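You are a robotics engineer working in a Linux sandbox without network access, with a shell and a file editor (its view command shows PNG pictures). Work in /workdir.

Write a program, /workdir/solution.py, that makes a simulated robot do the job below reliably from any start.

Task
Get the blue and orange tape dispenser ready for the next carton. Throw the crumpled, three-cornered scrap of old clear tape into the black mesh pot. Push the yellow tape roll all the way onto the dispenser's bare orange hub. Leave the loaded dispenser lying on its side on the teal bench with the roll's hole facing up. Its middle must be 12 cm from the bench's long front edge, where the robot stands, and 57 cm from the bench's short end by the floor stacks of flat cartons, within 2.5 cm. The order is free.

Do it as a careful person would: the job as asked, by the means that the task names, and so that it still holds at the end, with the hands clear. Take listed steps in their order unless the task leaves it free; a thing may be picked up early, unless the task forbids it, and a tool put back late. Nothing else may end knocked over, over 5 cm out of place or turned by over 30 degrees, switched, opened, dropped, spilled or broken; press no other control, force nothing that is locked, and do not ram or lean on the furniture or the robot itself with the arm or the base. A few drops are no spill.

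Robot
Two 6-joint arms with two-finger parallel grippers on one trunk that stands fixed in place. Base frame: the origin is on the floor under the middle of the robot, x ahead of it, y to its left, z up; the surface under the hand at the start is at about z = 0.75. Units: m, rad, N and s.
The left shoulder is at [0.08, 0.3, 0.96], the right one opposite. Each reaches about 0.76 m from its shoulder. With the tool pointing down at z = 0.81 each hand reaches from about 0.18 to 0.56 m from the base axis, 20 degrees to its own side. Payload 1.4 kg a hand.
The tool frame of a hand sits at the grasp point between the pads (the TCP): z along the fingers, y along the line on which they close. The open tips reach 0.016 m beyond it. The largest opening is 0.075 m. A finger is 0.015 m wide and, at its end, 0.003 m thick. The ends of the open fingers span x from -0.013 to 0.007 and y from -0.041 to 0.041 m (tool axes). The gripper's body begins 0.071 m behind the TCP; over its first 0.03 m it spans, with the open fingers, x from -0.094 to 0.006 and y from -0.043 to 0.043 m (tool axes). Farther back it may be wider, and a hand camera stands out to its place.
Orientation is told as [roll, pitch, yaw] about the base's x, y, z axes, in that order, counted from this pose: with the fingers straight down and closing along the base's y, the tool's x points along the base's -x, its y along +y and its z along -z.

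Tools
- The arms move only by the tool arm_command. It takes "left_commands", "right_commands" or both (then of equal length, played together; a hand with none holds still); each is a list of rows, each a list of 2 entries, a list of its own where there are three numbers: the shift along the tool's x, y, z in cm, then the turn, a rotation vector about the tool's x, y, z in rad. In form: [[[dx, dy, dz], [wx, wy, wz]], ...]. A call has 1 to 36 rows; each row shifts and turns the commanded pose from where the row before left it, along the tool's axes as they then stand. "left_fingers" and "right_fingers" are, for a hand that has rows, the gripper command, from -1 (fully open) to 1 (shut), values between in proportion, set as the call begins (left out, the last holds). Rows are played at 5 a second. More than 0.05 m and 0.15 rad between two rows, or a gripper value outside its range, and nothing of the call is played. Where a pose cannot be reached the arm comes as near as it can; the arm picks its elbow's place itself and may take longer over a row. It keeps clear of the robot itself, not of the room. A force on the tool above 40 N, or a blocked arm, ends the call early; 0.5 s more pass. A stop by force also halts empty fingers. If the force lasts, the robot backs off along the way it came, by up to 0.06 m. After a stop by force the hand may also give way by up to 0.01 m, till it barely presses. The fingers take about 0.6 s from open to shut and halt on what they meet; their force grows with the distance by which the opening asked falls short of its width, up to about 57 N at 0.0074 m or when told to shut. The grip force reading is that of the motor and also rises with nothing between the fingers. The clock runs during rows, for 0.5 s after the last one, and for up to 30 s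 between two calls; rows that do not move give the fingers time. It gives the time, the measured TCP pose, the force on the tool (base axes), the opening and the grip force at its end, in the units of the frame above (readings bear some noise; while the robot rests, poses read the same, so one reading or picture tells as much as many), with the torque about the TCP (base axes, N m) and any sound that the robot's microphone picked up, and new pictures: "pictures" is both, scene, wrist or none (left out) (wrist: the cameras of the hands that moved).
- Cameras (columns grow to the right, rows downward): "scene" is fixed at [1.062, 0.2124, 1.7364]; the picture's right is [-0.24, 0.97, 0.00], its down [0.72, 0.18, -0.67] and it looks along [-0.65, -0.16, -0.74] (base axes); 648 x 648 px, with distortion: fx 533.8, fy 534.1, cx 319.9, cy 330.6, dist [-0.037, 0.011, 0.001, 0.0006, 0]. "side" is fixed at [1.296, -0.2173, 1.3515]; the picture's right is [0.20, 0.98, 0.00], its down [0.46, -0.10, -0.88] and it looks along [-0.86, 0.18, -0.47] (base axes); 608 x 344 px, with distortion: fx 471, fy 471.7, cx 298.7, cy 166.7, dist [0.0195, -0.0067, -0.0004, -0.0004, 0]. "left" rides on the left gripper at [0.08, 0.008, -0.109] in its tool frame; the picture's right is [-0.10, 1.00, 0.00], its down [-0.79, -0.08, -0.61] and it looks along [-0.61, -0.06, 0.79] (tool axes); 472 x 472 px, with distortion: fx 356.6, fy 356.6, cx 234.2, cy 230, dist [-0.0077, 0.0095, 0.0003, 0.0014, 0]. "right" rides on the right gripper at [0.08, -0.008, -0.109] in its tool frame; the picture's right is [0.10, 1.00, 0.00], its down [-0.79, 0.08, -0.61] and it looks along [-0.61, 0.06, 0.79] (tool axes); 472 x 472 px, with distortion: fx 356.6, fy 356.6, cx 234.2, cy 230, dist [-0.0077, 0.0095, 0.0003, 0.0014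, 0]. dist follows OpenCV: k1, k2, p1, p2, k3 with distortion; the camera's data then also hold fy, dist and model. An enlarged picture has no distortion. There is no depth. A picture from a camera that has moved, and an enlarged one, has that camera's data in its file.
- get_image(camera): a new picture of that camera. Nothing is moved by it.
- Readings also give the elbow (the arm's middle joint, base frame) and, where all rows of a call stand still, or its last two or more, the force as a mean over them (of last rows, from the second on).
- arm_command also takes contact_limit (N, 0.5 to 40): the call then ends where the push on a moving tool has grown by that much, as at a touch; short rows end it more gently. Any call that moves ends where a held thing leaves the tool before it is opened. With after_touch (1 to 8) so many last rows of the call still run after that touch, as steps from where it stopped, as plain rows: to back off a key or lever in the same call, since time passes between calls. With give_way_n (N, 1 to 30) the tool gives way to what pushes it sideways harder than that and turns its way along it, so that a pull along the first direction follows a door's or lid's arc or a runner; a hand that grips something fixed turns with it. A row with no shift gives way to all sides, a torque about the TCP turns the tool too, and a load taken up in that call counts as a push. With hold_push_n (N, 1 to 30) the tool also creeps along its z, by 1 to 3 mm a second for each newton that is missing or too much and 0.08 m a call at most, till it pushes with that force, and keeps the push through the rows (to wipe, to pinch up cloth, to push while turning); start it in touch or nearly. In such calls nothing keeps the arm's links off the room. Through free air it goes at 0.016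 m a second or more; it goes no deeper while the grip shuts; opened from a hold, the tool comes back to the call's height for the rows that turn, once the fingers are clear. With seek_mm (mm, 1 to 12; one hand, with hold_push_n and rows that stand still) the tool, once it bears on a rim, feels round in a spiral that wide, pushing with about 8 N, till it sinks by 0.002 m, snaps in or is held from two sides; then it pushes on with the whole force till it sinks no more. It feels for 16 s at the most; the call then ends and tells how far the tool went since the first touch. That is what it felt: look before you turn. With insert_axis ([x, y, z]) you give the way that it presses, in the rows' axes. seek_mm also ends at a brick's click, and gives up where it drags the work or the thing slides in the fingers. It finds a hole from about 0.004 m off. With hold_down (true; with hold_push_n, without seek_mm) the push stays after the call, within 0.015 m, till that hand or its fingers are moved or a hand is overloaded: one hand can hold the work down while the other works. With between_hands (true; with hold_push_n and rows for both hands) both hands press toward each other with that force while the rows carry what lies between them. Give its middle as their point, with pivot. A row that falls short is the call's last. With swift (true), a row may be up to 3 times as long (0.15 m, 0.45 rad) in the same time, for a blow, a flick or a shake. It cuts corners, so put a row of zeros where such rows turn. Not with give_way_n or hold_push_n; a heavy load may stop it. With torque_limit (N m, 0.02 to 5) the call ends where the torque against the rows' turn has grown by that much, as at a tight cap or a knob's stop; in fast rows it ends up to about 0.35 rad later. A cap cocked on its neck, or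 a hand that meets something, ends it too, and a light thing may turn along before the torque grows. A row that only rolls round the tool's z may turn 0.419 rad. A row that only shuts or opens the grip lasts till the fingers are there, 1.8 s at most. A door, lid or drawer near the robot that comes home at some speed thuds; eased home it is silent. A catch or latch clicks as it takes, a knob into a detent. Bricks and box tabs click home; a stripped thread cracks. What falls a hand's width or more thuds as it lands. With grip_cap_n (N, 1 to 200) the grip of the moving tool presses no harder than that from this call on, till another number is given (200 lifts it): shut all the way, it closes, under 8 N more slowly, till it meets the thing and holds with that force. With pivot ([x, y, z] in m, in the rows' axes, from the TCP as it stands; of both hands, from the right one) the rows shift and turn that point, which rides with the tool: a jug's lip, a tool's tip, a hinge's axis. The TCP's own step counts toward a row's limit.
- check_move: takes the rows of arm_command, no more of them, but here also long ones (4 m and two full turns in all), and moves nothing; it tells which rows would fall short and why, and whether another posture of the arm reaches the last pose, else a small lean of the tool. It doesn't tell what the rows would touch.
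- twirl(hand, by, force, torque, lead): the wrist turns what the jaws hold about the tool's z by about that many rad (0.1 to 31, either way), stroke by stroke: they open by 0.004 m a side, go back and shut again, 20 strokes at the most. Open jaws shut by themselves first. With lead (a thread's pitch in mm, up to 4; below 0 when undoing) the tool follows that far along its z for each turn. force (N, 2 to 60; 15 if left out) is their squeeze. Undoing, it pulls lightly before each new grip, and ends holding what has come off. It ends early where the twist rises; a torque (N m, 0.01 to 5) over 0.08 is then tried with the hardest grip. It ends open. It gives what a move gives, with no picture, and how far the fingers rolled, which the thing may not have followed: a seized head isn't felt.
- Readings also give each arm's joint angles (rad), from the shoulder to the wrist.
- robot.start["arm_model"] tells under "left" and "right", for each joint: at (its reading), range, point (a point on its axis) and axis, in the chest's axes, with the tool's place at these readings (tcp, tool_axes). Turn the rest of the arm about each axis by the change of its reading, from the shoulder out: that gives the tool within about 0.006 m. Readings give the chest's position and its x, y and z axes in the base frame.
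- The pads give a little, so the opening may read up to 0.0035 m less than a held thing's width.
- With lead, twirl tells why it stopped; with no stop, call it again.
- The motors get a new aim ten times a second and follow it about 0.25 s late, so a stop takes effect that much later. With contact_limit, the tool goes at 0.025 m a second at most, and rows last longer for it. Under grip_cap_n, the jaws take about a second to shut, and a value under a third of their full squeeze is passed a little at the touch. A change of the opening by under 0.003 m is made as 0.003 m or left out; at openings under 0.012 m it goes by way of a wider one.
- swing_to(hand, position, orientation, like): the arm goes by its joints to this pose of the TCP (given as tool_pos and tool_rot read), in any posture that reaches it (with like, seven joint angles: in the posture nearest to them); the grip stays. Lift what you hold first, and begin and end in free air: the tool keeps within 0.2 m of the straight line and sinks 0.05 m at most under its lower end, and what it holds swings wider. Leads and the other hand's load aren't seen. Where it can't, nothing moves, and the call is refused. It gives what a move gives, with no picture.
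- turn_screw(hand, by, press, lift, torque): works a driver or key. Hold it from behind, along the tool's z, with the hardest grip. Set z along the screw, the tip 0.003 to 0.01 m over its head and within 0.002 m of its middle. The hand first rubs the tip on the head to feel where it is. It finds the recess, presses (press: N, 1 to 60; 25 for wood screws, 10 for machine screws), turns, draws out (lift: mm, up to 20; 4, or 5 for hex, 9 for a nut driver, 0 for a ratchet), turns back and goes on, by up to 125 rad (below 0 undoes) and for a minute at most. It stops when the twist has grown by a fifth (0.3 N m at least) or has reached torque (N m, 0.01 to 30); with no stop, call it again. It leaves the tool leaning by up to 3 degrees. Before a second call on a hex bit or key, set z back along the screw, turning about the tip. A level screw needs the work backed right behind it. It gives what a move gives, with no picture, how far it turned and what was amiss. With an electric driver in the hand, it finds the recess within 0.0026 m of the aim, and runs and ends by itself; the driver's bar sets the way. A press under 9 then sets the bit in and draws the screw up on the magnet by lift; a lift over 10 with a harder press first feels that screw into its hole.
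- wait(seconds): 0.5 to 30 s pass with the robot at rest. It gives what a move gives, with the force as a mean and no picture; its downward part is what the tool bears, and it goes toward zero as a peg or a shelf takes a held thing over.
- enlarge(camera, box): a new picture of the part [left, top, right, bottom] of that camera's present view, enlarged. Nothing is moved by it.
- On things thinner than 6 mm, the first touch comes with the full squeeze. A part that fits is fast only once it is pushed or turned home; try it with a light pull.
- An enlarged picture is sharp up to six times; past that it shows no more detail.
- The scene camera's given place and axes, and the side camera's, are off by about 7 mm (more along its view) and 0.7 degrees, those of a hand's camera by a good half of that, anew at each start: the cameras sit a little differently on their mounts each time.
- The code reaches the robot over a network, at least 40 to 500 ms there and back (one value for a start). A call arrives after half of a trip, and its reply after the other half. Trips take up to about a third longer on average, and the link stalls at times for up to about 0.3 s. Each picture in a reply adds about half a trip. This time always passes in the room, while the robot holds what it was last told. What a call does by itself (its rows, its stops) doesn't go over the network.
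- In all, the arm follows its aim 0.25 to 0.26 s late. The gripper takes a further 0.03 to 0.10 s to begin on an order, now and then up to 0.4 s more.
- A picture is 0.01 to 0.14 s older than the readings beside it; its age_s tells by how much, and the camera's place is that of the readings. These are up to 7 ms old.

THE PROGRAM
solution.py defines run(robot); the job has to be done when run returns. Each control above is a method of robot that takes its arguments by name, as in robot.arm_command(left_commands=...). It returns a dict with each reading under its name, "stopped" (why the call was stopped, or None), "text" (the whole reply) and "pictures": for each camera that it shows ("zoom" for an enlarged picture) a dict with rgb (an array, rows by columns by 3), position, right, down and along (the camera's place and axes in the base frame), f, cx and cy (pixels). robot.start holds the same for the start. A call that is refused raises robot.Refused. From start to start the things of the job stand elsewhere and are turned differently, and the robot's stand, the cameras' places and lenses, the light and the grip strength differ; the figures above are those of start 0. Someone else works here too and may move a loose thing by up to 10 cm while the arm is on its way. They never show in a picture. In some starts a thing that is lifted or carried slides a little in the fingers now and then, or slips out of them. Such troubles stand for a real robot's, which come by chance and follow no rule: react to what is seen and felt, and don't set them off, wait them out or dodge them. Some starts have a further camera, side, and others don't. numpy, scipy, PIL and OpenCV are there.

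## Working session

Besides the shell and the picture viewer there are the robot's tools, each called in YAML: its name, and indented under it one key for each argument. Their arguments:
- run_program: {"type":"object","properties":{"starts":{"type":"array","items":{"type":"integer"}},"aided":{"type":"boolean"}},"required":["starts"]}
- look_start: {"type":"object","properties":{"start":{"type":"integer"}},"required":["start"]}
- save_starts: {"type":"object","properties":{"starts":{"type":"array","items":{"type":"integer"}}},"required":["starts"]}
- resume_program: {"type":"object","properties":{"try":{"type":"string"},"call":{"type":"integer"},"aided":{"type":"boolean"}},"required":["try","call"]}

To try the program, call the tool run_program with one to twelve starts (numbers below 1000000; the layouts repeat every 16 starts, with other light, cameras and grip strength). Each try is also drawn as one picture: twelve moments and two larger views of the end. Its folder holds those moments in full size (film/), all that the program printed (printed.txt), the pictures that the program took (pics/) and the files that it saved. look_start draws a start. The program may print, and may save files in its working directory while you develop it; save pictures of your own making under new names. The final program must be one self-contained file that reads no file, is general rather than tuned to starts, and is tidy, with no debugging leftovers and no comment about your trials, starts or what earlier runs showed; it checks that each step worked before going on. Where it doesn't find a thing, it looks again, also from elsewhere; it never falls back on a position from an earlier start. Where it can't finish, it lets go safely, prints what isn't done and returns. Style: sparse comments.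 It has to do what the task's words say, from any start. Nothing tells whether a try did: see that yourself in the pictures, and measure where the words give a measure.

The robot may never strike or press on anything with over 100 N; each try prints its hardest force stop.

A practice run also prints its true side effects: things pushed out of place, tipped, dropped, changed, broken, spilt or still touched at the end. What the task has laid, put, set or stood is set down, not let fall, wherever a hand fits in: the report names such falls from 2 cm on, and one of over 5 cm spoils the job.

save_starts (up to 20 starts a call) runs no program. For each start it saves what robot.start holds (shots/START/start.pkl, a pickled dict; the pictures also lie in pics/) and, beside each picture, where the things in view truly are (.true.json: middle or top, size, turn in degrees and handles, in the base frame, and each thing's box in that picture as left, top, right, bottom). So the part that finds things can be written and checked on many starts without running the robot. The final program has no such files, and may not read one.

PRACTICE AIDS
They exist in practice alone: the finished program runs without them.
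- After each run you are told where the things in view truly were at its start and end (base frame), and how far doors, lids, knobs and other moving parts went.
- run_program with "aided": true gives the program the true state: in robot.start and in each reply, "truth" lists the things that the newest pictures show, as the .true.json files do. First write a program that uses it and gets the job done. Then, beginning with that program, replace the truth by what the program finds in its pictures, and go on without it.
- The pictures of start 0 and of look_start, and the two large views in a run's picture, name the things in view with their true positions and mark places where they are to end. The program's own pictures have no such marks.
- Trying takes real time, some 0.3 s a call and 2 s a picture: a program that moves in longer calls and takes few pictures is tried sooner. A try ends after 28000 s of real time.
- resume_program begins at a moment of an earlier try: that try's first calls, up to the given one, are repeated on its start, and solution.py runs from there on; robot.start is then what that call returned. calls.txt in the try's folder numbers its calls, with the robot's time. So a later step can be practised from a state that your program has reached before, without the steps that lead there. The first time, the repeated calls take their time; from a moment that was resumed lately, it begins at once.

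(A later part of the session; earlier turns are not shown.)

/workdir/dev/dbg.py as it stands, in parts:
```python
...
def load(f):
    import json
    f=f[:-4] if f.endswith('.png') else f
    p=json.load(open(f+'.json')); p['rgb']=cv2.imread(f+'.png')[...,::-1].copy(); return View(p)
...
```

```bash
cd /workdir && cat dev/p1.py; ls runs/010_start100/pics | head -40; head -40 runs/010_start100/calls.txt | cut -c1-250
```

```text
"""Bins the tape scrap, sets the dispenser on its place and pushes the new roll onto the hub."""
from collections import Counter, namedtuple
from itertools import product

import cv2
import numpy as np
from scipy import ndimage as ndi, optimize
from scipy.spatial.transform import Rotation
import pickle, traceback  #DBG
np.set_printoptions(precision=4, suppress=True, linewidth=170)  #DBG
LOG = []  #DBG

UP = np.array([0.0, 0.0, 1.0])
FLAT = np.array([1.0, 1.0, 0.0])
DOWNWARD = np.diag([-1.0, 1.0, -1.0])
STILL = [[0, 0, 0], [0, 0, 0]]
BENCH, BENCH_DEPTH, TRAVEL, TIP = 0.75, 0.355, 0.915, 0.016

FROM_FRONT, FROM_END = 0.12, 0.57
END_MARGIN = 0.008    # the bench's end is taken to lie this far beyond the last teal

# Circles of a round thing: radius, height over its top, channel, +1 if brighter inside, which arc shows.
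ROLL = ((0.0495, 0, 'light', 1, 'all'), (0.0409, 0, 'yellow', -1, 'all'),
        (0.0495, -0.048, 'yellow', 1, 'near'), (0.038, -0.048, 'red', -1, 'far'))
HUB = ((0.036, 0, 'red', 1, 'all'), (0.0324, 0, 'red', -1, 'all'),
       (0.031, -0.0428, 'red', -1, 'far'), (0.0426, -0.0433, 'red', 1, 'near'))
HUB_IN_BORE = ((0.036, 0, 'orange', 1, 'all'), (0.0324, 0, 'red', -1, 'all'), (0.031, -0.0428, 'orange', -1, 'far'))
ROLL_HEIGHT, HUB_HEIGHT, SEATED = 0.048, 0.0438, 0.011
ROLL_TOP, HUB_TOP, POT_TOP = BENCH + ROLL_HEIGHT, BENCH + HUB_HEIGHT, BENCH + 0.098

# The scrap's outline, its point along x.
SCRAP = 0.001 * np.array([(-40, 19), (-12, 13), (12, 7), (40, 3), (40, -5), (13, -10), (-20, -18), (-39, -20)])

# The dispenser in its own axes, from the top of the hub: blue tops, bare places beside them, footprint discs.
PLATE = 0.001 * np.array([(x, y, 15) for x, y in (
    (-46, 38), (-53, 28), (-60, 32), (-57, 17), (-69, 23), (-59, 4), (-68, 9), (-77, 14),
    (-59, -9), (-70, -4), (-84, 4), (-58, -24), (-70, -17), (-91, -6), (-62, -35), (-73, -31))])
BRAKE = 0.001 * np.array([(x, y, 8) for x, y in ((51, 19), (42, 34), (32, 44), (20, 49), (4, 52), (-13, 54), (-30, 50))])
BESIDE = 0.001 * np.array([(x, y, 15) for x, y in (
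    (56, -1), (54, -17), (45, -35), (28, -49), (7, -56), (-17, -53), (-44, -45),
    (-60, -54), (-84, -51), (-99, -27), (-111, -9), (-95, 17), (-74, 39))])
FOOTPRINT = 0.001 * np.array([(0, 2, 55), (-68, -10, 34), (-52, 22, 27)])
MIDDLE = np.array([-0.027, 0.002, 0.0])
BARE_SIDE = np.radians(-58)

# A pinch on a ring's wall: its mean radius, the opening before, how deep the tips go, the weight borne.
Pinch = namedtuple('Pinch', 'model radius opening depth weight')
ON_HUB = Pinch(HUB, 0.034, 0.03, 0.022, 2.2)
ON_ROLL = Pinch(ROLL, 0.0435, 0.04, 0.02, 1.3)
ON_BOTH = Pinch(ROLL, 0.041, 0.044, 0.028, 3.5)


class Retry(Exception):
    """A step went wrong, so the bench has to be looked over again."""


class NoWay(Retry):
    """A step cannot be begun as things lie."""


# Geometry

def norm(v):
    return float(np.linalg.norm(v))


def unit(v):
    return np.asarray(v, float) / np.linalg.norm(v)


def turn(w):
    return cv2.Rodrigues(np.asarray(w, float))[0]


def rotvec(R):
    return Rotation.from_matrix(R).as_rotvec()


def swing(a, b):
    """Least rotation that takes direction a to direction b."""
    w = np.cross(a, b)
    return turn(w * np.arctan2(norm(w), a @ b) / max(norm(w), 1e-12))


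def slant(a, b=UP):
    return float(np.degrees(np.arccos(np.clip(a @ b, -1, 1))))


def heading(a):
    return np.array([np.cos(a), np.sin(a), 0.0])


def bearing(v):
    return float(np.arctan2(v[1], v[0]))


def wrap(a):
    return (a + np.pi) % (2 * np.pi) - np.pi


def at_height(p, z):
    return np.array([p[0], p[1], z])


def tool_axes(yaw, lean=0.0):
    """Fingers down, leaning by `lean` toward the heading `yaw`, with the camera behind them."""
    return turn(yaw * UP) @ turn([0, -lean, 0]) @ DOWNWARD


def circle(c, n, r, h, a):
    u = unit(np.cross(np.cross(n, [0.8, 0.6, 0]), n))
    return c + h * n + r * (np.cos(a)[:, None] * u + np.sin(a)[:, None] * np.cross(n, u))


def hand_points(opening):
    """Points on the fingers, the gripper's body and the camera, in the tool's axes."""
    fingers = [(0.006 - s * (0.012 + 0.088 * d), side * (opening / 2 + 0.003 + 0.025 * d), TIP - 0.078 * d)
               for d, s, side in product(np.linspace(0, 1, 7), np.linspace(0, 1, 5), (-1, 1))]
    body = product(np.linspace(-0.094, 0.006, 5), np.linspace(-0.06, 0.06, 5), [-0.071])
    camera = product((0.03, 0.065, 0.105), (-0.03, 0, 0.03), (-0.085, -0.135))
    return np.array([*fingers, *body, *camera])


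def clearance(points, posts):
    """Least distance of points from upright cylinders (x, y, radius, top)."""
    posts, points = np.reshape(posts, (-1, 1, 4)), np.reshape(points, (-1, 3))
    aside = np.linalg.norm(points[:, :2] - posts[..., :2], axis=-1) - posts[..., 2]
    return float(np.maximum(aside, points[:, 2] - posts[..., 3]).min(initial=1.0))


def dispenser_posts(hub, yaw):
    return [(*(hub + turn(yaw * UP) @ [x, y, 0])[:2], r, HUB_TOP + 0.015) for x, y, r in FOOTPRINT]


def gap(posts, others):
    """Least level distance between two sets of cylinders."""
    return min(clearance([x, y, -1], others) - r for x, y, r, _ in posts)


# Seeing

class View:
    """A picture with its camera."""

    def __init__(self, pic):
        self.rgb = np.asarray(pic['rgb'])
        self.size = np.array(self.rgb.shape[1::-1])
        self.pos = np.array(pic['position'], float)
        self.R = Rotation.from_matrix(np.array([pic['right'], pic['down'], pic['along']]).T).as_matrix()
        self.f = np.array([pic['f'], pic.get('fy', pic['f'])], float)
        self.c = np.array([pic['cx'], pic['cy']], float)
        self.dist = np.array(pic.get('dist', np.zeros(5)), float)
        self.channels = {}

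    def correct(self, R, about, shift=0.0):
        self.pos = about + R @ (self.pos - about) + shift
        self.R = R @ self.R
        return self

    def pixel(self, P):
        q = (np.asarray(P) - self.pos) @ self.R
        depth = np.maximum(q[..., 2], 1e-3)
        x, y = q[..., 0] / depth, q[..., 1] / depth
        k1, k2, p1, p2, k3 = self.dist
        r2 = np.minimum(x * x + y * y, 1.5)
        g = 1 + r2 * (k1 + r2 * (k2 + r2 * k3))
        return np.stack([x * g + 2 * p1 * x * y + p2 * (r2 + 2 * x * x),
                         y * g + p1 * (r2 + 2 * y * y) + 2 * p2 * x * y], -1) * self.f + self.c

    def inside(self, uv, margin=3):
        return ((uv >= margin) & (uv <= self.size - 1 - margin)).all(-1)

    def grain(self, P):
        """Metres per pixel at P."""
        return norm(P - self.pos) / self.f[0]

    def steepness(self, P):
        return unit(self.pos - P)[2]

    def onto(self, P, z):
        """Where the line of sight through P meets the height z."""
        return self.pos + (P - self.pos) * (z - self.pos[2]) / (P[2] - self.pos[2])

    def channel(self, name):
        if name not in self.channels:
            mix = {'red': (1, 0, 0), 'yellow': (0.5, 0.5, -1), 'light': (0.5, 0.5, 0), 'orange': (1, -1, 0)}[name]
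            self.channels[name] = np.float32(self.rgb) @ np.float32(mix)
        return self.channels[name]

    def sample(self, P, res):
        """The colours at a grid of points `res` apart, and where they are valid."""
        uv = np.float32(self.pixel(P))
        fine = res / self.grain(P.mean((0, 1)))
        rgb = cv2.GaussianBlur(self.rgb, (0, 0), 0.4 * fine) if fine > 1.5 else self.rgb
        im = cv2.remap(rgb, uv[..., 0], uv[..., 1], cv2.INTER_LINEAR, borderMode=cv2.BORDER_REPLICATE)
        return np.float32(im), self.inside(uv, 1)

    def plan(self, around, half, res, z):
        """The picture laid onto a level plane (rows along x, columns along y), where it is valid, and its points."""
        x, y = (around[i] + np.arange(-h, h, res) for i, h in enumerate(np.broadcast_to(half, 2)))
        P = np.stack(np.broadcast_arrays(x[:, None], y, z), -1)
        return *self.sample(P, res), P


def tealness(im):
    cold = im[..., 1:].min(-1)
    return (cold - im[..., 0]) / (cold + 15)


def respond(im, res, *rings):
    """Weighted sum of the picture's means over rings (inner radius, outer radius, weight) about each pixel."""
    m = int(max(outer for _, outer, _ in rings) / res) + 1
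    d, kernel = np.hypot(*np.mgrid[-m:m + 1, -m:m + 1]), 0
    for inner, outer, weight in rings:
        ring = np.clip(d - inner / res + 0.5, 0, 1) * np.clip(outer / res - d + 0.5, 0, 1)
        kernel += weight * ring / ring.sum()
    return cv2.filter2D(np.float32(im), -1, np.float32(kernel), borderType=cv2.BORDER_CONSTANT)


def peak(score, P):
    i = np.unravel_index(score.argmax(), score.shape)
    return float(score[i]), P[i]


def ring_edges(view, model, c, n, reach, hidden):
    """Edge points within `reach` pixels of the model's circles."""
    a = np.linspace(0, 2 * np.pi, 120, endpoint=False)
    s = np.arange(-reach - 1.5, reach + 1.51, 0.5)
    found = []
    for r, h, channel, sign, arc in model:
        P = circle(c, n, r, h, a)
        out, ray, uv = (P - c - h * n) / r, view.pos - P, view.pixel(P)
        ok = view.inside(uv)
        if arc == 'near':
            ok &= (ray * out).sum(1) > 0.05 * np.linalg.norm(ray, axis=1)
        if arc == 'far':
            ok &= np.linalg.norm(P - ray * (h / (ray @ n))[:, None] - c, axis=1) < r - 0.002
        if hidden:
            ok &= ~hidden(view, P)
        if not ok.any():
            continue
        along = view.pixel(circle(c, n, r, h, a + 0.01)) - uv
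        along /= np.linalg.norm(along, axis=1)[:, None] + 1e-9
        across = along[:, ::-1] * [1, -1]
        across *= np.sign((across * (view.pixel(P + 0.001 * out) - uv)).sum(1))[:, None]
        uv, along, across = uv[ok], along[ok], across[ok]
        q = uv[:, None, None] + s[:, None, None] * across[:, None, None] + np.arange(-1, 2)[:, None] * along[:, None, None]
        profile = ndi.map_coordinates(view.channel(channel), [q[..., 1], q[..., 0]], order=1, mode='nearest').mean(2)
        g = -2 * sign * ndi.gaussian_filter1d(profile, 1.5, axis=1, order=1, mode='nearest')
        crest = (g[:, 1:-1] >= g[:, :-2]) & (g[:, 1:-1] >= g[:, 2:])
        merit = crest * np.sqrt(np.maximum(g[:, 1:-1], 0)) * np.exp(-0.5 * (s[1:-1] / reach) ** 2)
        i, j = merit.argmax(1) + 1, np.arange(len(uv))
        g0, g1, g2 = g[j, i - 1], g[j, i], g[j, i + 1]
        off = s[i] + 0.5 * np.clip(0.5 * (g0 - g2) / np.minimum(g0 - 2 * g1 + g2, -1e-6), -1, 1)
        weight = np.clip((g1 - 2) / 8, 0, 1) * (merit.max(1) > 0)
        found.append((r, h, a[ok], uv + off[:, None] * across, across, weight))
    return found


class Ring:
    """Middle of the top (c) and axis (n) of a round thing, fitted to the edges in a view.

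    The first `free` of x, y, z and the two tilts are fitted; `seen` is the share of the top's rims that was found.
    """

    def __init__(self, view, model, c, n=UP, slack=0.005, free=5, hidden=None):
        self.c, self.n, self.seen = np.array(c, float), unit(n), 0.0
        first = float(np.clip(slack / view.grain(self.c), 2, 24))
        for step, reach in enumerate(np.r_[first, np.geomspace(first, 2, 5), 2]):
            edges = ring_edges(view, model, self.c, self.n, reach, hidden)
            if not edges:
                return
            weight = np.concatenate([e[-1] for e in edges])
            x = optimize.least_squares(
                lambda x: np.r_[weight * self.misses(view, edges, *self.moved(x)), 20 * x[:3], x[3:]],
                np.zeros(free if step else min(free, 3)), loss='cauchy', f_scale=reach / 5, x_scale='jac', max_nfev=12).x
            self.c, self.n = self.moved(x)
        good = (np.abs(self.misses(view, edges, self.c, self.n)) < 0.8) & (weight > 0.25)
        on_top = np.concatenate([np.full(len(e[2]), e[1] == 0) for e in edges])
        self.seen = (good & on_top).sum() / 240
        self.edges = edges  #DBG

    def moved(self, x):
        x = np.r_[x, np.zeros(5 - len(x))]
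        return self.c + x[:3], unit(self.n + x[3:] @ circle(0, self.n, 1, 0, np.array([0, np.pi / 2])))

    @staticmethod
    def misses(view, edges, c, n):
        return np.concatenate([((view.pixel(circle(c, n, r, h, a)) - uv) * across).sum(1) for r, h, a, uv, across, _ in edges])

    def hides(self, view, P):
        """Which points this ring, as the roll, hides from the camera."""
        ray = view.pos - P
        t = (np.linspace(-ROLL_HEIGHT, 0, 9)[:, None] - (P - self.c) @ self.n) / (ray @ self.n)
        r = np.linalg.norm(np.cross(P + np.maximum(t, 0)[..., None] * ray - self.c, self.n), axis=-1)
        return (r.max(0) > 0.0375) & (r.min(0) < 0.051)


def ring_place(view, model, around, half, scales):
    """Contrast and place of the likeliest level yellow or orange rim at about the height of `around`."""
    res = 0.001
    im, valid, P = view.plan(around, half, res, around[2])
    r, g, b = np.moveaxis(im, -1, 0)
    if model is ROLL:
        tint = np.clip(np.minimum(r, g) - b, 0, None) * (g > 0.7 * r)
    else:
        tint = r * np.clip((r - np.maximum(g, b)) / (r + 20) / 0.3, 0, 1)
    places = []
    for scale in scales:
        outer, inner = model[0][0] * scale, model[1][0] * scale
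        rings = (inner, outer, 1), (outer + res, outer + 4 * res, -0.4), (inner - 4 * res, inner - res, -0.4)
        contrast, c = peak(respond(tint * valid, res, *rings), P)
        places.append((contrast, view.pos + (c - view.pos) / scale))
    return max(places, key=lambda place: place[0])


def find_ring(view, model, around, half, scales=(0.92, 0.96, 1, 1.04, 1.08)):
    contrast, c = ring_place(view, model, around, half, scales)
    ring = Ring(view, model, c) if contrast > 25 else None
    if ring: print('     ring', 'roll' if model is ROLL else 'hub', round(contrast), ring.c, np.degrees(ring.n[:2]).round(2), round(ring.seen, 2))  #DBG
    return ring if ring and ring.seen > 0.45 else None


def find_pot(view, around, half):
    """Score and middle of the pot's mouth: a colourless floor amid the teal, and a dark rim over it."""
    res = 0.002
    im, valid, _ = view.plan(around, half, res, BENCH + 0.005)
    grey = np.clip((0.45 - np.ptp(im, axis=-1) / (im.max(-1) + 25)) / 0.2, 0, 1) * valid
    teal = np.clip((tealness(im) - 0.15) / 0.2, 0, 1) * valid
    floor = respond(grey, res, (0, 0.036, 1)) * respond(teal, res, (0.044, 0.054, 1))
    im, valid, P = view.plan(around, half, res, POT_TOP - 0.003)
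    blue = np.log(im[..., 2] + 20)
    dark = np.clip((ndi.grey_closing(blue, (9, 9)) - blue) / 0.35, 0, 1) * valid
    rim = respond(dark, res, (0.0365, 0.0405, 1), (0.026, 0.032, -0.5), (0.045, 0.051, -0.5))
    score, c = peak(ndi.maximum_filter(floor, 5) * (0.2 + np.clip(rim, 0, None)), P)
    return score, at_height(c, POT_TOP)


def pot_paleness(view, pot):
    """How pale the inside of the pot looks, on a grid of 2 mm that faces the camera."""
    res, middle = 0.002, at_height(pot, (POT_TOP + BENCH) / 2)
    axes = circle(0, unit(view.pos - middle), 1, 0, np.array([0, np.pi / 2]))
    im, valid = view.sample(middle + res * np.stack(np.mgrid[-40:41, -40:41], -1) @ axes, res)
    a = np.linspace(0, 2 * np.pi, 24)
    outline = np.vstack([circle(middle, UP, 0.034, h, a) for h in (-0.046, 0.05)])
    inside = np.zeros(valid.shape, np.uint8)
    cv2.fillConvexPoly(inside, cv2.convexHull(np.int32(((outline - middle) @ axes.T)[:, ::-1] / res + 40.5)), 1)
    return ndi.gaussian_filter(im.min(-1), 1) / np.median(im[..., 1]) * inside * valid


def find_scrap(view, around, half, res, allowed):
    """Score, middle and heading of the point of the likeliest pale three-cornered outline on the teal."""
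    im, valid, P = view.plan(around, half, res, BENCH + 0.005)
    r, g, b = np.moveaxis(im, -1, 0)
    teal = (tealness(im) > 0.3) & valid
    if teal.mean() < 0.02:
        return 0.0, None, 0.0
    pale = r * np.clip((b - r) / 10 + 0.5, 0, 1) * np.clip((0.4 - (b - g) / (b + 20)) / 0.1, 0, 1) / np.median(g[teal])
    gain = max(0.002, 0.7 * view.grain(at_height(around, BENCH))) / res / 0.06
    dx, dy = (gain * ndi.gaussian_filter(pale, 0.0017 / res, order=order) for order in ((1, 0), (0, 1)))
    pad, rises = int(0.06 / res), []
    for a in np.arange(16) * np.pi / 8:
        rise = np.cos(a) * dx + np.sin(a) * dy - 0.5 * np.abs(np.sin(a) * dx - np.cos(a) * dy)
        loose = ndi.maximum_filter(np.clip(rise, 0, 1), 2 * round(0.002 / res) + 1)
        rises.append(np.pad(np.float32(valid * (0.85 * loose + 0.15 * np.clip(rise / 2, 0, 1))), pad))
    fill = np.pad(np.float32((pale > 0.3) & (tealness(im) < 0.5) & valid), pad)
    ground = np.pad(np.float32(teal), pad)
    sides = [(p, q - p, int(norm(q - p) / 0.006) + 1) for p, q in zip(SCRAP, np.roll(SCRAP, -1, 0))]
    points = np.array([p + side * (k + 0.5) / n for p, side, n in sides for k in range(n)])
    inward = np.array([bearing(side) - np.pi / 2 for _, side, n in sides for _ in range(n)])
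    inner = (0.55 * points - [0.004, 0])[::3]
    outer = (points - 0.009 * np.c_[np.cos(inward), np.sin(inward)])[::3]

    def mean(layers, offsets, a):
        offsets = np.round(offsets @ turn(a * UP)[:2, :2].T / res).astype(int) + pad
        return sum(layer[i:i + r.shape[0], j:j + r.shape[1]] for layer, (i, j) in zip(layers, offsets)) / len(offsets)

    places, where = [], allowed(P)
    for a in np.radians(np.arange(0, 360, 6)):
        edge = mean([rises[k] for k in np.round((inward + a) / (np.pi / 8)).astype(int) % 16], points, a)
        colour = (0.4 + 0.6 * mean([fill] * len(inner), inner, a)) * (0.4 + 0.6 * mean([ground] * len(outer), outer, a))
        places.append((*peak(edge * colour * where, P), a))
    return max(places, key=lambda place: place[0])


def dispenser_yaw(view, hub):
    """Score and turn of the dispenser about its hub, from its blue plate and brake."""
    r, g, b = np.moveaxis(np.float32(view.rgb), -1, 0)
    blue = np.clip(((b - g) / (b + 20) - 0.22) / 0.12, 0, 1) * (r > 0.25 * g)
    yaws = np.radians(np.arange(0, 360, 2.0))

    def share(points):
        uv = view.pixel(hub + np.array([points @ turn(a * UP).T for a in yaws]))
        return ndi.map_coordinates(blue, [uv[..., 1], uv[..., 0]], order=1).mean(1)

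    return peak(ndi.gaussian_filter1d(0.6 * share(PLATE) + 0.4 * share(BRAKE) - 0.5 * share(BESIDE), 1.5, mode='wrap'), yaws)


def border(teal, beyond, P, res, length):
    """Points of the outermost straight edge at which the teal begins, down the rows; None if it is too short."""
    first, columns = teal.argmax(0), np.nonzero(teal.any(0))[0]
    at = columns[(first[columns] > 6) & beyond[first[columns] - 6, columns]]
    best, on = length / res, None
    for slope in np.arange(-0.08, 0.081, 0.005) if len(at) else ():
        offsets = first[at] - slope * at
        tried = np.arange(offsets.min(), offsets.max() + 1)[:, None]
        near = np.abs(offsets - tried) < 0.003 / res
        merit = near.sum(1) - 3 * (first[columns] - slope * columns < tried - 0.007 / res).sum(1)
        if merit.max() > best:
            best, on = merit.max(), at[near[merit.argmax()]]
    return None if on is None else (P[first[on], on] + P[first[on] - 1, on]) / 2


def bench_edges(view):
    """Points on the bench's front edge and on its right-hand end."""
    res = 0.002
    im, valid, P = view.plan((0.3, -0.2), (0.25, 0.65), res, BENCH)
    depth = (im[..., 1:].min(-1) - im[..., 0]) * valid
    teal = ndi.binary_opening(depth > 0.4 * np.median(np.append(depth[depth > 35], 80)), np.ones((3, 3)))
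    labels, _ = ndi.label(teal)
    teal &= (np.bincount(labels.ravel()) > 0.001 / res ** 2)[labels]
    steel = (im[..., 2] > im[..., 1]) & (im[..., 1] > 1.03 * im[..., 0])
    return border(teal, valid, P, res, 0.1), border(teal.T, (valid & ~steel).T, P.transpose(1, 0, 2), res, 0.06)


class Eye:
    """A fixed camera."""

    def __init__(self, robot, name):
        self.robot, self.name = robot, name
        self.tilt, self.shift = np.eye(3), np.zeros(3)
        self.whole = View(robot.get_image(camera=name)['pictures'][name])

    def zoom(self, around, half):
        uv = self.whole.pixel(around + np.array(list(product((-1, 1), repeat=3))) * half)
        low = np.clip(uv.min(0), 0, self.whole.size - 20)
        high = np.clip(uv.max(0), low + 20, self.whole.size)
        reply = self.robot.enlarge(camera=self.name, box=[int(v) for v in (*low, *high)])
        LOG.append(reply)  #DBG
        view = View(reply['pictures']['zoom'])
        return view.correct(self.tilt, view.pos, self.shift)

    def adjust(self, tilt, shift):
        self.tilt, self.shift = tilt, shift
        self.whole.correct(tilt, self.whole.pos, shift)
000_left.json
000_left.png
000_right.json
000_right.png
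000_scene.json
000_scene.png
000_side.json
000_side.png
003_scene.json
003_scene.png
004_side.json
004_side.png
005_zoom.json
005_zoom.png
006_zoom.json
006_zoom.png
007_zoom.json
007_zoom.png
008_zoom.json
008_zoom.png
009_right.json
009_right.png
011_right.json
011_right.png
016_right.json
016_right.png
020_zoom.json
020_zoom.png
021_zoom.json
021_zoom.png
022_right.json
022_right.png
024_right.json
024_right.png
029_right.json
029_right.png
033_zoom.json
033_zoom.png
034_zoom.json
034_zoom.png
1 2.4 s arm_command
2 4.8 s arm_command
3 4.8 s get_image
4 4.9 s get_image
5 5.1 s enlarge
6 5.4 s enlarge
7 5.6 s enlarge
8 6.2 s enlarge
9 11.8 s arm_command
10 13.5 s arm_command
11 15.0 s arm_command
12 16.1 s arm_command
13 19.9 s arm_command
14 21.5 s arm_command
15 23.1 s arm_command
16 28.5 s arm_command
17 28.6 s enlarge
18 29.1 s enlarge
19 35.1 s arm_command
20 36.8 s arm_command
21 38.2 s arm_command
22 39.6 s arm_command
23 43.0 s arm_command
24 44.9 s arm_command
25 46.5 s arm_command
26 51.9 s arm_command
27 52.0 s enlarge
28 52.5 s enlarge
29 59.2 s arm_command
30 60.9 s arm_command
31 62.4 s arm_command
32 63.8 s arm_command
33 66.9 s arm_command
34 69.1 s arm_command
35 70.7 s arm_command
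36 76.1 s arm_command
37 76.2 s enlarge
38 76.7 s enlarge
39 83.7 s arm_command
40 85.3 s arm_command
```

```bash
cd /workdir && cat mm.py; ls runs/010_start100/pics | grep right.png; grep -n -E "grip right|stopped|left the tool|not in the hand" runs/010_start10[0127]/printed.txt | cut -c1-190; grep -n -i -E "grip|scrap" runs/009_start2/printed.txt | cut -c1-220 | head -30
```

```text
import sys,cv2,numpy as np
# mm.py out cols size files...
out,cols,sz=sys.argv[1],int(sys.argv[2]),int(sys.argv[3]); ims=[]
for f in sys.argv[4:]:
    im=cv2.imread(f); s=sz/max(im.shape[:2]); im=cv2.resize(im,None,fx=s,fy=s,interpolation=cv2.INTER_AREA if s<1 else cv2.INTER_CUBIC)
    c=np.zeros((sz,sz,3),np.uint8); c[:im.shape[0],:im.shape[1]]=im[:sz,:sz]
    p=f.split('/'); lab=(p[1] if p[0]=='runs' else '')+' '+p[-1][:-4]
    cv2.putText(c,lab,(4,14),0,0.45,(0,255,255),1); ims.append(c)
while len(ims)%cols: ims.append(np.zeros_like(ims[0]))
cv2.imwrite(out,np.vstack([np.hstack(ims[i:i+cols]) for i in range(0,len(ims),cols)]))
000_right.png
009_right.png
011_right.png
016_right.png
022_right.png
024_right.png
029_right.png
035_right.png
037_right.png
042_right.png
048_right.png
050_right.png
055_right.png
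061_right.png
063_right.png
068_right.png
074_right.png
076_right.png
081_right.png
112_right.png
114_right.png
115_right.png
runs/010_start100/printed.txt:35:   grip right 19.9 0 -> 0.0234 9.4 [0.2904 0.0564 0.771 ] 
runs/010_start100/printed.txt:36:the right hand was stopped: stopped in row 3 (right hand): the held thing left the tool; the commanded pose is now the measured one
runs/010_start100/printed.txt:37:   grip right 23.1 0.03 -> 0.0301 0.0 [0.2911 0.0547 0.8282] 
runs/010_start100/printed.txt:73:   grip right 43.0 0 -> 0.0255 9.3 [0.2982 0.0594 0.7693] 
runs/010_start100/printed.txt:74:the right hand was stopped: stopped in row 3 (right hand): the held thing left the tool; the commanded pose is now the measured one
runs/010_start100/printed.txt:75:   grip right 46.5 0.03 -> 0.0301 0.0 [0.2982 0.0599 0.8281] 
runs/010_start100/printed.txt:123:   grip right 66.9 0 -> 0.0245 9.5 [0.2952 0.0591 0.7722] 
runs/010_start100/printed.txt:124:the right hand was stopped: stopped in row 3 (right hand): the held thing left the tool; the commanded pose is now the measured one
runs/010_start100/printed.txt:125:   grip right 70.7 0.03 -> 0.0297 0.2 [0.2962 0.0604 0.8308] 
runs/010_start100/printed.txt:174:   grip right 91.9 0 -> 0.0227 12.6 [0.3003 0.0587 0.7727] 
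runs/010_start100/printed.txt:175:the right hand was stopped: stopped in row 3 (right hand): the held thing left the tool; the commanded pose is now the measured one
runs/010_start100/printed.txt:176:   grip right 95.6 0.03 -> 0.0301 0.1 [0.3011 0.0596 0.834 ] 
runs/010_start100/printed.txt:234:   grip right 117.6 0 -> 0.0231 11.8 [0.3024 0.0589 0.772 ] 
runs/010_start100/printed.txt:235:the right hand was stopped: stopped in row 3 (right hand): the held thing left the tool; the commanded pose is now the measured one
runs/010_start100/printed.txt:236:   grip right 120.8 0.03 -> 0.0304 0.1 [0.3045 0.0604 0.8305] 
runs/010_start100/printed.txt:294:   grip right 141.8 0 -> 0.0266 8.6 [0.3074 0.0634 0.7713] 
runs/010_start100/printed.txt:295:the right hand was stopped: stopped in row 3 (right hand): the held thing left the tool; the commanded pose is now the measured one
runs/010_start100/printed.txt:296:   grip right 145.7 0.03 -> 0.0301 0.1 [0.308  0.0624 0.8393] 
runs/010_start101/printed.txt:63:   grip right 22.2 0 -> 0.0107 13.3 [ 0.233  -0.2006  0.7686] 
runs/010_start101/printed.txt:64:the right hand was stopped: stopped in row 3 (right hand): the held thing left the tool; the commanded pose is now the measured one
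runs/010_start101/printed.txt:65:   grip right 24.9 0.03 -> 0.0299 0.0 [ 0.2323 -0.2008  0.824 ] 
runs/010_start101/printed.txt:123:   grip right 45.4 0 -> 0.0163 9.6 [ 0.2431 -0.1993  0.7675] 
runs/010_start101/printed.txt:124:the right hand was stopped: stopped in row 3 (right hand): the held thing left the tool; the commanded pose is now the measured one
runs/010_start101/printed.txt:125:   grip right 48.4 0.03 -> 0.0299 0.0 [ 0.2442 -0.1992  0.828 ] 
runs/010_start101/printed.txt:187:   grip right 69.8 0 -> 0.0 0.0 [ 0.2488 -0.2101  0.7717] stopped in row 8 (right hand): the held thing left the tool; the commanded pose is now the measure
runs/010_start101/printed.txt:188:the scrap is not in the hand
runs/010_start101/printed.txt:189:   grip right 71.6 0.03 -> 0.0299 0.1 [ 0.2502 -0.2085  0.7714] 
runs/010_start101/printed.txt:250:   grip right 92.7 0 -> 0.0168 11.0 [ 0.2672 -0.1977  0.7673] 
runs/010_start101/printed.txt:251:the right hand was stopped: stopped in row 3 (right hand): the held thing left the tool; the commanded pose is now the measured one
runs/010_start101/printed.txt:252:   grip right 96.1 0.03 -> 0.0299 0.1 [ 0.27   -0.1967  0.8268] 
runs/010_start101/printed.txt:310:   grip right 115.7 0 -> 0.017 2.6 [ 0.2654 -0.2023  0.7696] stopped in row 2 (right hand): the force on the tool passed its limit at 40 N (the readings are
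runs/010_start101/printed.txt:311:the right hand was stopped: stopped in row 2 (right hand): the held thing left the tool; the commanded pose is now the measured one
runs/010_start101/printed.txt:312:   grip right 118.8 0.03 -> 0.0299 0.1 [ 0.2675 -0.2003  0.8007] 
runs/010_start101/printed.txt:364:   grip right 139.5 0 -> 0.0141 10.7 [ 0.2719 -0.2018  0.768 ] 
runs/010_start101/printed.txt:365:the right hand was stopped: stopped in row 3 (right hand): the held thing left the tool; the commanded pose is now the measured one
runs/010_start101/printed.txt:366:   grip right 142.3 0.03 -> 0.0299 0.1 [ 0.2736 -0.2019  0.8295] 
runs/010_start101/printed.txt:397:the left hand was stopped: stopped in row 4 (left hand): the force on the tool passed its limit at 40 N (the readings are from after the stop); the commande
runs/010_start102/printed.txt:39:   grip right 19.4 0 -> 0.0129 5.0 [ 0.3862 -0.2481  0.7726] stopped in row 2 (right hand): the force on the tool passed its limit at 40 N (the readings are 
runs/010_start102/printed.txt:40:the right hand was stopped: stopped in row 3 (right hand): the held thing left the tool; the commanded pose is now the measured one
runs/010_start102/printed.txt:41:   grip right 22.3 0.03 -> 0.0299 0.0 [ 0.3788 -0.2489  0.808 ] 
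runs/010_start102/printed.txt:98:   grip right 41.1 0 -> 0.0182 0.1 [ 0.4098 -0.2321  0.7738] stopped in row 1 (right hand): the force on the tool passed its limit at 40 N (the readings are 
runs/010_start102/printed.txt:99:the right hand was stopped: stopped in row 2 (right hand): the force on the tool passed its limit at 40 N (the readings are from after the stop); the command
runs/010_start102/printed.txt:100:   grip right 43.5 0.03 -> 0.0299 0.1 [ 0.4115 -0.2313  0.7754] 
runs/010_start102/printed.txt:142:   grip right 63.8 0 -> 0.0 30.9 [ 0.4359 -0.2412  0.7754] stopped in row 1 (right hand): the held thing left the tool; the commanded pose is now the measur
runs/010_start102/printed.txt:143:the scrap is not in the hand
runs/010_start102/printed.txt:144:   grip right 65.3 0.03 -> 0.0299 0.1 [ 0.4355 -0.2411  0.7753] 
runs/010_start107/printed.txt:49:   grip right 21.7 0 -> 0.0048 0.5 [ 0.4277 -0.1453  0.7746] stopped in row 8 (right hand): the held thing left the tool; the commanded pose is now the measu
runs/010_start107/printed.txt:51:the scrap is not in the hand
runs/010_start107/printed.txt:52:   grip right 26.0 0.03 -> 0.0301 0.0 [ 0.4537 -0.2003  0.9396] 
runs/010_start107/printed.txt:92:   grip right 44.1 0 -> 0.0195 10.6 [ 0.4307 -0.1467  0.7701] 
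runs/010_start107/printed.txt:93:the right hand was stopped: stopped in row 4 (right hand): the held thing left the tool; the commanded pose is now the measured one
runs/010_start107/printed.txt:94:   grip right 47.1 0.03 -> 0.0301 0.0 [ 0.432  -0.1457  0.8399] 
runs/010_start107/printed.txt:131:   grip right 65.9 0 -> 0.0 41.2 [ 0.4349 -0.1512  0.7756] stopped in row 6 (right hand): the held thing left the tool; the commanded pose is now the measur
runs/010_start107/printed.txt:132:the scrap is not in the hand
runs/010_start107/printed.txt:133:   grip right 67.5 0.03 -> 0.0301 0.0 [ 0.4353 -0.1511  0.7753] 
runs/010_start107/printed.txt:161:   grip right 85.1 0 -> 0.0048 0.2 [ 0.4365 -0.1559  0.7776] stopped in row 5 (right hand): the held thing left the tool; the commanded pose is now the meas
runs/010_start107/printed.txt:163:the scrap is not in the hand
runs/010_start107/printed.txt:164:   grip right 89.8 0.03 -> 0.0301 0.0 [ 0.4544 -0.2001  0.94  ] 
runs/010_start107/printed.txt:248:the left hand was stopped: stopped in row 6 (left hand): the force on the tool passed its limit at 40 N (the readings are from after the stop); the commande
2:('crumpled tape scrap', [0.327, -0.034, 0.755], 10.0, 0, [0.75, 0.761])
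6:   grip right 14.9 0 -> 0.023 10.5 [ 0.3271 -0.0242  0.7688] [-1.1 -1.6  5.3] None
7:('crumpled tape scrap', [0.335, -0.032, 0.755], 7.0, 0, [0.75, 0.761])
9:('crumpled tape scrap', [0.333, -0.033, 0.794], 7.0, 0, [0.788, 0.799])
12:('crumpled tape scrap', [0.545, -0.232, 0.896], -86.0, 58, [0.857, 0.934])
14:('crumpled tape scrap', [0.544, -0.231, 0.845], -86.0, 58, [0.806, 0.883])
15:   grip right 27.6 0.05 -> 0.0498 0.1 [ 0.5352 -0.2302  0.857 ] [ 1.4 -0.3  1. ] None
16:('crumpled tape scrap', [0.529, -0.235, 0.772], -56.0, 148, [0.744, 0.8]) ow: [0.1831, -0.2799, 1.2031]
30:   grip left 42.1 0 -> 0.006 52.2 [0.5128 0.0195 0.7855] [1.  0.2 1.8] None
39:   grip left 50.3 0.03 -> 0.0299 0.1 [0.3475 0.0646 0.7847] [-0.8  0.4  3. ] None
50:   grip left 59.6 0 -> 0.0141 52.0 [0.4488 0.1929 0.7883] [ 0.6 -0.7  4.1] None
72:   grip left 80.2 0.03 -> 0.0301 0.0 [0.3445 0.0797 0.811 ] [1.1 0.5 1.9] None
```

```bash
cd /workdir && python mm.py v/a.png 3 472 runs/010_start100/pics/009_right.png runs/010_start100/pics/011_right.png runs/010_start100/pics/016_right.png runs/010_start100/pics/022_right.png runs/010_start100/pics/024_right.png runs/010_start100/pics/029_right.png
```

```text
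(no output)
```

View /workdir/v/a.png

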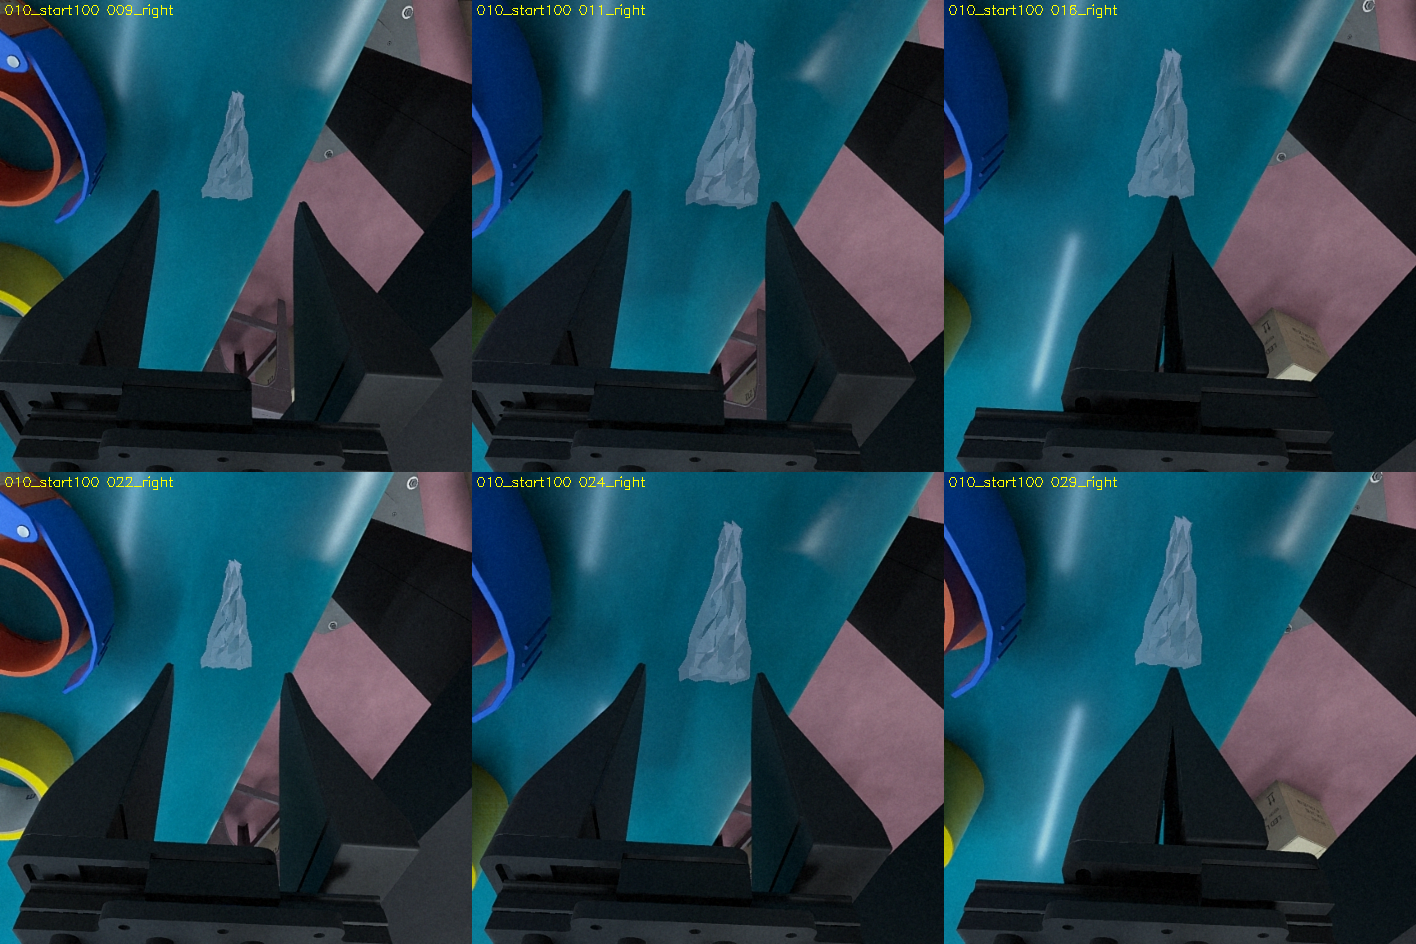

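```bash
cd /workdir && ls runs/009_start2/pics | grep png | head -24; sed -n 1,16p runs/009_start2/printed.txt | cut -c1-200; python - <<'E'
import pickle
L=pickle.load(open('runs/010_start100/log.pkl','rb'))
for r in L[6:14]:
    print(r['text'][:700].replace('\n',' | ')); print()
E
```

```text
000_left.png
000_right.png
000_scene.png
000_side.png
001_right.png
001_scene.png
002_right.png
003_right.png
004_zoom.png
005_right.png
006_zoom.png
007_right.png
009_zoom.png
010_right.png
010_scene.png
011_zoom.png
012_right.png
012_scene.png
013_right.png
013_scene.png
014_zoom.png
015_right.png
015_scene.png
016_zoom.png
   move right 5.2 [ 0.3245 -0.0246  0.8502] miss [-1.1  1.5  0.2] [-0.2 -0.2  0.3] dq [-7. -1.  3. -1. -5. -2.] lag [-4. 10. 10. -7. -1. -6.] f [3.2 2.2 0.8] op 0.075 
('crumpled tape scrap', [0.327, -0.034, 0.755], 10.0, 0, [0.75, 0.761])
   move right 6.5 [ 0.3241 -0.0254  0.7997] miss [-1.5  0.7 -0.3] [0.2 0.  0.1] dq [-3.  3. -6.  5.  2. -2.] lag [-6. 14.  1. -1. -2. -6.] f [2.1 3.3 0.8] op 0.06 
   move right 7.9 [ 0.3247 -0.0289  0.7693] miss [-0.9 -2.8 -2.7] [-0.3  0.1 -0. ] dq [  2.  -1. -11.   8.  -2.   1.] lag [-4. 12. -4.  3.  2. -4.] f [-3.  -2.2  3.6] op 0.06 
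   move right 9.3 [ 0.3241 -0.0272  0.7689] miss [-1.5 -1.1  8.9] [-0.4  0.1 -0.2] dq [ -2.  19.   6. -32.  -3.  -6.] lag [  1.  31.  -1. -37.  -7.  -2.] f [-4.5 -4.7  6.2] op 0.0598 
   grip right 14.9 0 -> 0.023 10.5 [ 0.3271 -0.0242  0.7688] [-1.1 -1.6  5.3] None
('crumpled tape scrap', [0.335, -0.032, 0.755], 7.0, 0, [0.75, 0.761])
   move right 16.5 [ 0.3268 -0.0278  0.808 ] miss [ 1.2 -1.7 -2. ] [-0.4 -0.2 -0. ] dq [ 2. -4. -3.  5. -7.  2.] lag [ -1. -15. -10.  10. -11.  -2.] f [ 0.5  0.8 -2. ] op 0.0228 
('crumpled tape scrap', [0.333, -0.033, 0.794], 7.0, 0, [0.788, 0.799])
   move right 21.3 [ 0.4673 -0.2319  0.9179] miss [ 1.3  0.1 -0.1] [-0.1 -0.1 -0.1] dq [-1. -5.  7. -1. -2. -1.] lag [-4.  6. -0. -7.  2.  3.] f [-3.2  0.   0.1] op 0.0228 
   move right 23.6 [ 0.5369 -0.2323  0.908 ] miss [ 0.9 -1.3  0. ] [-0.1 -0.1 -0.1] dq [ 3. -2.  1.  3. -1.  1.] lag [-0.  9.  8. -3.  3. -3.] f [0.7 0.4 2. ] op 0.0228 
('crumpled tape scrap', [0.545, -0.232, 0.896], -86.0, 58, [0.857, 0.934])
   move right 25.8 [ 0.5354 -0.231   0.8568] miss [-0.6  0.  -1.2] [0.1 0.1 0.2] dq [ 1. -2. -2.  2.  4.  1.] lag [ 4.  9.  5. -4.  1.  5.] f [-1.2  0.5  3. ] op 0.0228 
('crumpled tape scrap', [0.544, -0.231, 0.845], -86.0, 58, [0.806, 0.883])
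   grip right 27.6 0.05 -> 0.0498 0.1 [ 0.5352 -0.2302  0.857 ] [ 1.4 -0.3  1. ] None
('crumpled tape scrap', [0.529, -0.235, 0.772], -56.0, 148, [0.744, 0.8]) ow: [0.1831, -0.2799, 1.2031]
1.96 times; it has an f, cx and cy of its own

time: 11.8 | left_tool_pos: [0.2181, 0.4889, 0.959] | left_tool_rot: [0.005, 0.005, 0.876] | left_ft_force: [-2.0, -3.1, -1.3] | left_wrist_torque: [0.06, -0.02, 0.04] | left_opening: 0.0749 | left_gripper_force: 0.1 | left_joint angles: [-0.871, 0.079, 0.0, 1.829, 1.239, 1.576, 0.005] | left_elbow: [0.0858, 0.331, 1.2232] | right_tool_pos: [0.3068, 0.0258, 0.8822] | right_tool_rot: [0.002, -0.004, 1.777] | right_ft_force: [1.3, 2.3, 1.4] | right_wrist_torque: [-0.02, 0.07, -0.09] | right_opening: 0.0581 | right_gripper_force: 0.0 | right_joint angles: [0.997, 0.696, 0.0, 1.274, 1.171, 1.567, -0.78] | right_elbow: [0.1632, -0.1411, 1.1631] | right joints allow a turn about the tool's z of: [2.967, -1.222] | chest position: [-0

time: 13.5 | left_tool_pos: [0.2181, 0.4889, 0.959] | left_tool_rot: [0.005, 0.005, 0.876] | left_ft_force: [-2.0, -3.1, -2.2] | left_wrist_torque: [0.02, 0.01, 0.02] | left_opening: 0.0749 | left_gripper_force: 0.1 | left_joint angles: [-0.871, 0.079, 0.0, 1.829, 1.239, 1.576, 0.005] | left_elbow: [0.0858, 0.331, 1.2232] | right_tool_pos: [0.298, 0.0658, 0.807] | right_tool_rot: [-0.005, -0.005, 1.779] | right_ft_force: [-4.0, -7.4, 1.0] | right_wrist_torque: [0.0, 0.05, 0.04] | right_opening: 0.0581 | right_gripper_force: 0.0 | right_joint angles: [1.059, 0.901, 0.0, 1.218, 1.016, 1.571, -0.719] | right_elbow: [0.1711, -0.102, 1.124] | right joints allow a turn about the tool's z of: [2.793, -1.222] | chest position: [-0.000

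time: 15.0 | left_tool_pos: [0.2181, 0.4889, 0.959] | left_tool_rot: [0.005, 0.005, 0.876] | left_ft_force: [-2.3, -2.4, -2.0] | left_wrist_torque: [0.04, -0.01, 0.05] | left_opening: 0.0749 | left_gripper_force: 0.1 | left_joint angles: [-0.871, 0.079, 0.0, 1.829, 1.239, 1.576, 0.005] | left_elbow: [0.0858, 0.331, 1.2232] | right_tool_pos: [0.2882, 0.0582, 0.7715] | right_tool_rot: [0.002, 0.002, 1.778] | right_ft_force: [-0.3, -2.4, 2.5] | right_wrist_torque: [-0.05, 0.01, 0.07] | right_opening: 0.0581 | right_gripper_force: 0.1 | right_joint angles: [1.072, 0.92, 0.0, 1.335, 0.89, 1.571, -0.709] | right_elbow: [0.17, -0.0981, 1.1199] | right joints allow a turn about the tool's z of: [2.793, -1.222] | chest position: [-0.00

time: 16.1 | left_tool_pos: [0.2181, 0.4889, 0.959] | left_tool_rot: [0.005, 0.005, 0.876] | left_ft_force: [-2.3, -3.5, -1.2] | left_wrist_torque: [0.02, 0.01, 0.06] | left_opening: 0.0749 | left_gripper_force: 0.0 | left_joint angles: [-0.871, 0.079, 0.0, 1.829, 1.239, 1.576, 0.005] | left_elbow: [0.0858, 0.331, 1.2232] | right_tool_pos: [0.2906, 0.058, 0.7703] | right_tool_rot: [-0.002, -0.002, 1.775] | right_ft_force: [0.4, 2.1, 5.5] | right_wrist_torque: [0.01, -0.06, 0.01] | right_opening: 0.0577 | right_gripper_force: 0.1 | right_joint angles: [1.066, 0.922, 0.0, 1.337, 0.881, 1.573, -0.709] | right_elbow: [0.1711, -0.0979, 1.12] | right joints allow a turn about the tool's z of: [2.793, -1.222] | chest position: [-0.00

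time: 19.9 | left_tool_pos: [0.2181, 0.4889, 0.9591] | left_tool_rot: [0.005, 0.005, 0.876] | left_ft_force: [-1.8, -3.1, -1.2] | left_mean force: [-1.69, -2.72, -1.77] | left_wrist_torque: [0.0, 0.04, 0.08] | left_opening: 0.0749 | left_gripper_force: 0.0 | left_joint angles: [-0.871, 0.079, 0.0, 1.829, 1.239, 1.576, 0.005] | left_elbow: [0.0858, 0.331, 1.2232] | right_tool_pos: [0.2904, 0.0564, 0.771] | right_tool_rot: [-0.007, 0.007, 1.779] | right_ft_force: [2.2, 2.6, 5.8] | right_mean force: [0.46, 1.75, 5.86] | right_wrist_torque: [-0.01, 0.09, 0.02] | right_opening: 0.0234 | right_gripper_force: 9.4 | right_joint angles: [1.068, 0.918, 0.0, 1.34, 0.883, 1.581, -0.71] | right_elbow: [0.1712, -0.0993, 1.12] | right joints a

time: 21.5 | left_tool_pos: [0.2182, 0.489, 0.959] | left_tool_rot: [0.005, 0.003, 0.876] | left_ft_force: [0.6, -0.3, 0.3] | left_wrist_torque: [0.01, 0.03, -0.03] | left_opening: 0.0749 | left_gripper_force: 0.1 | left_joint angles: [-0.871, 0.079, 0.0, 1.829, 1.237, 1.576, 0.005] | left_elbow: [0.0858, 0.331, 1.2232] | right_tool_pos: [0.2907, 0.0551, 0.828] | right_tool_rot: [-0.005, 0.007, 1.78] | right_ft_force: [-3.7, -4.9, 0.1] | right_wrist_torque: [0.1, 0.01, 0.0] | right_opening: 0.0 | right_gripper_force: 14.3 | right_joint angles: [1.066, 0.826, 0.0, 1.271, 1.047, 1.58, -0.714] | right_elbow: [0.163, -0.113, 1.1389] | right joints allow a turn about the tool's z of: [2.793, -1.222] | chest position: [-0.0002, 0.00

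time: 23.1 | left_tool_pos: [0.2181, 0.4889, 0.959] | left_tool_rot: [0.005, 0.005, 0.876] | left_ft_force: [0.3, 0.2, 0.5] | left_mean force: [-0.02, -0.05, -0.14] | left_wrist_torque: [0.0, 0.01, 0.0] | left_opening: 0.0749 | left_gripper_force: 0.2 | left_joint angles: [-0.871, 0.079, 0.0, 1.829, 1.239, 1.576, 0.005] | left_elbow: [0.0858, 0.331, 1.2232] | right_tool_pos: [0.2911, 0.0547, 0.8282] | right_tool_rot: [-0.005, 0.007, 1.779] | right_ft_force: [-0.4, -1.4, -0.1] | right_mean force: [-0.98, -1.72, -0.57] | right_wrist_torque: [0.01, 0.04, 0.02] | right_opening: 0.0301 | right_gripper_force: 0.0 | right_joint angles: [1.065, 0.826, 0.0, 1.271, 1.047, 1.58, -0.714] | right_elbow: [0.164, -0.1131, 1.1389] | right joint
```

```bash
cd /workdir && P=runs/009_start2/pics; python mm.py v/a.png 3 472 $P/003_right.png $P/005_right.png $P/007_right.png $P/004_zoom.png $P/006_zoom.png $P/009_zoom.png $P/010_right.png $P/011_zoom.png $P/014_zoom.png
```

```text
(no output)
```

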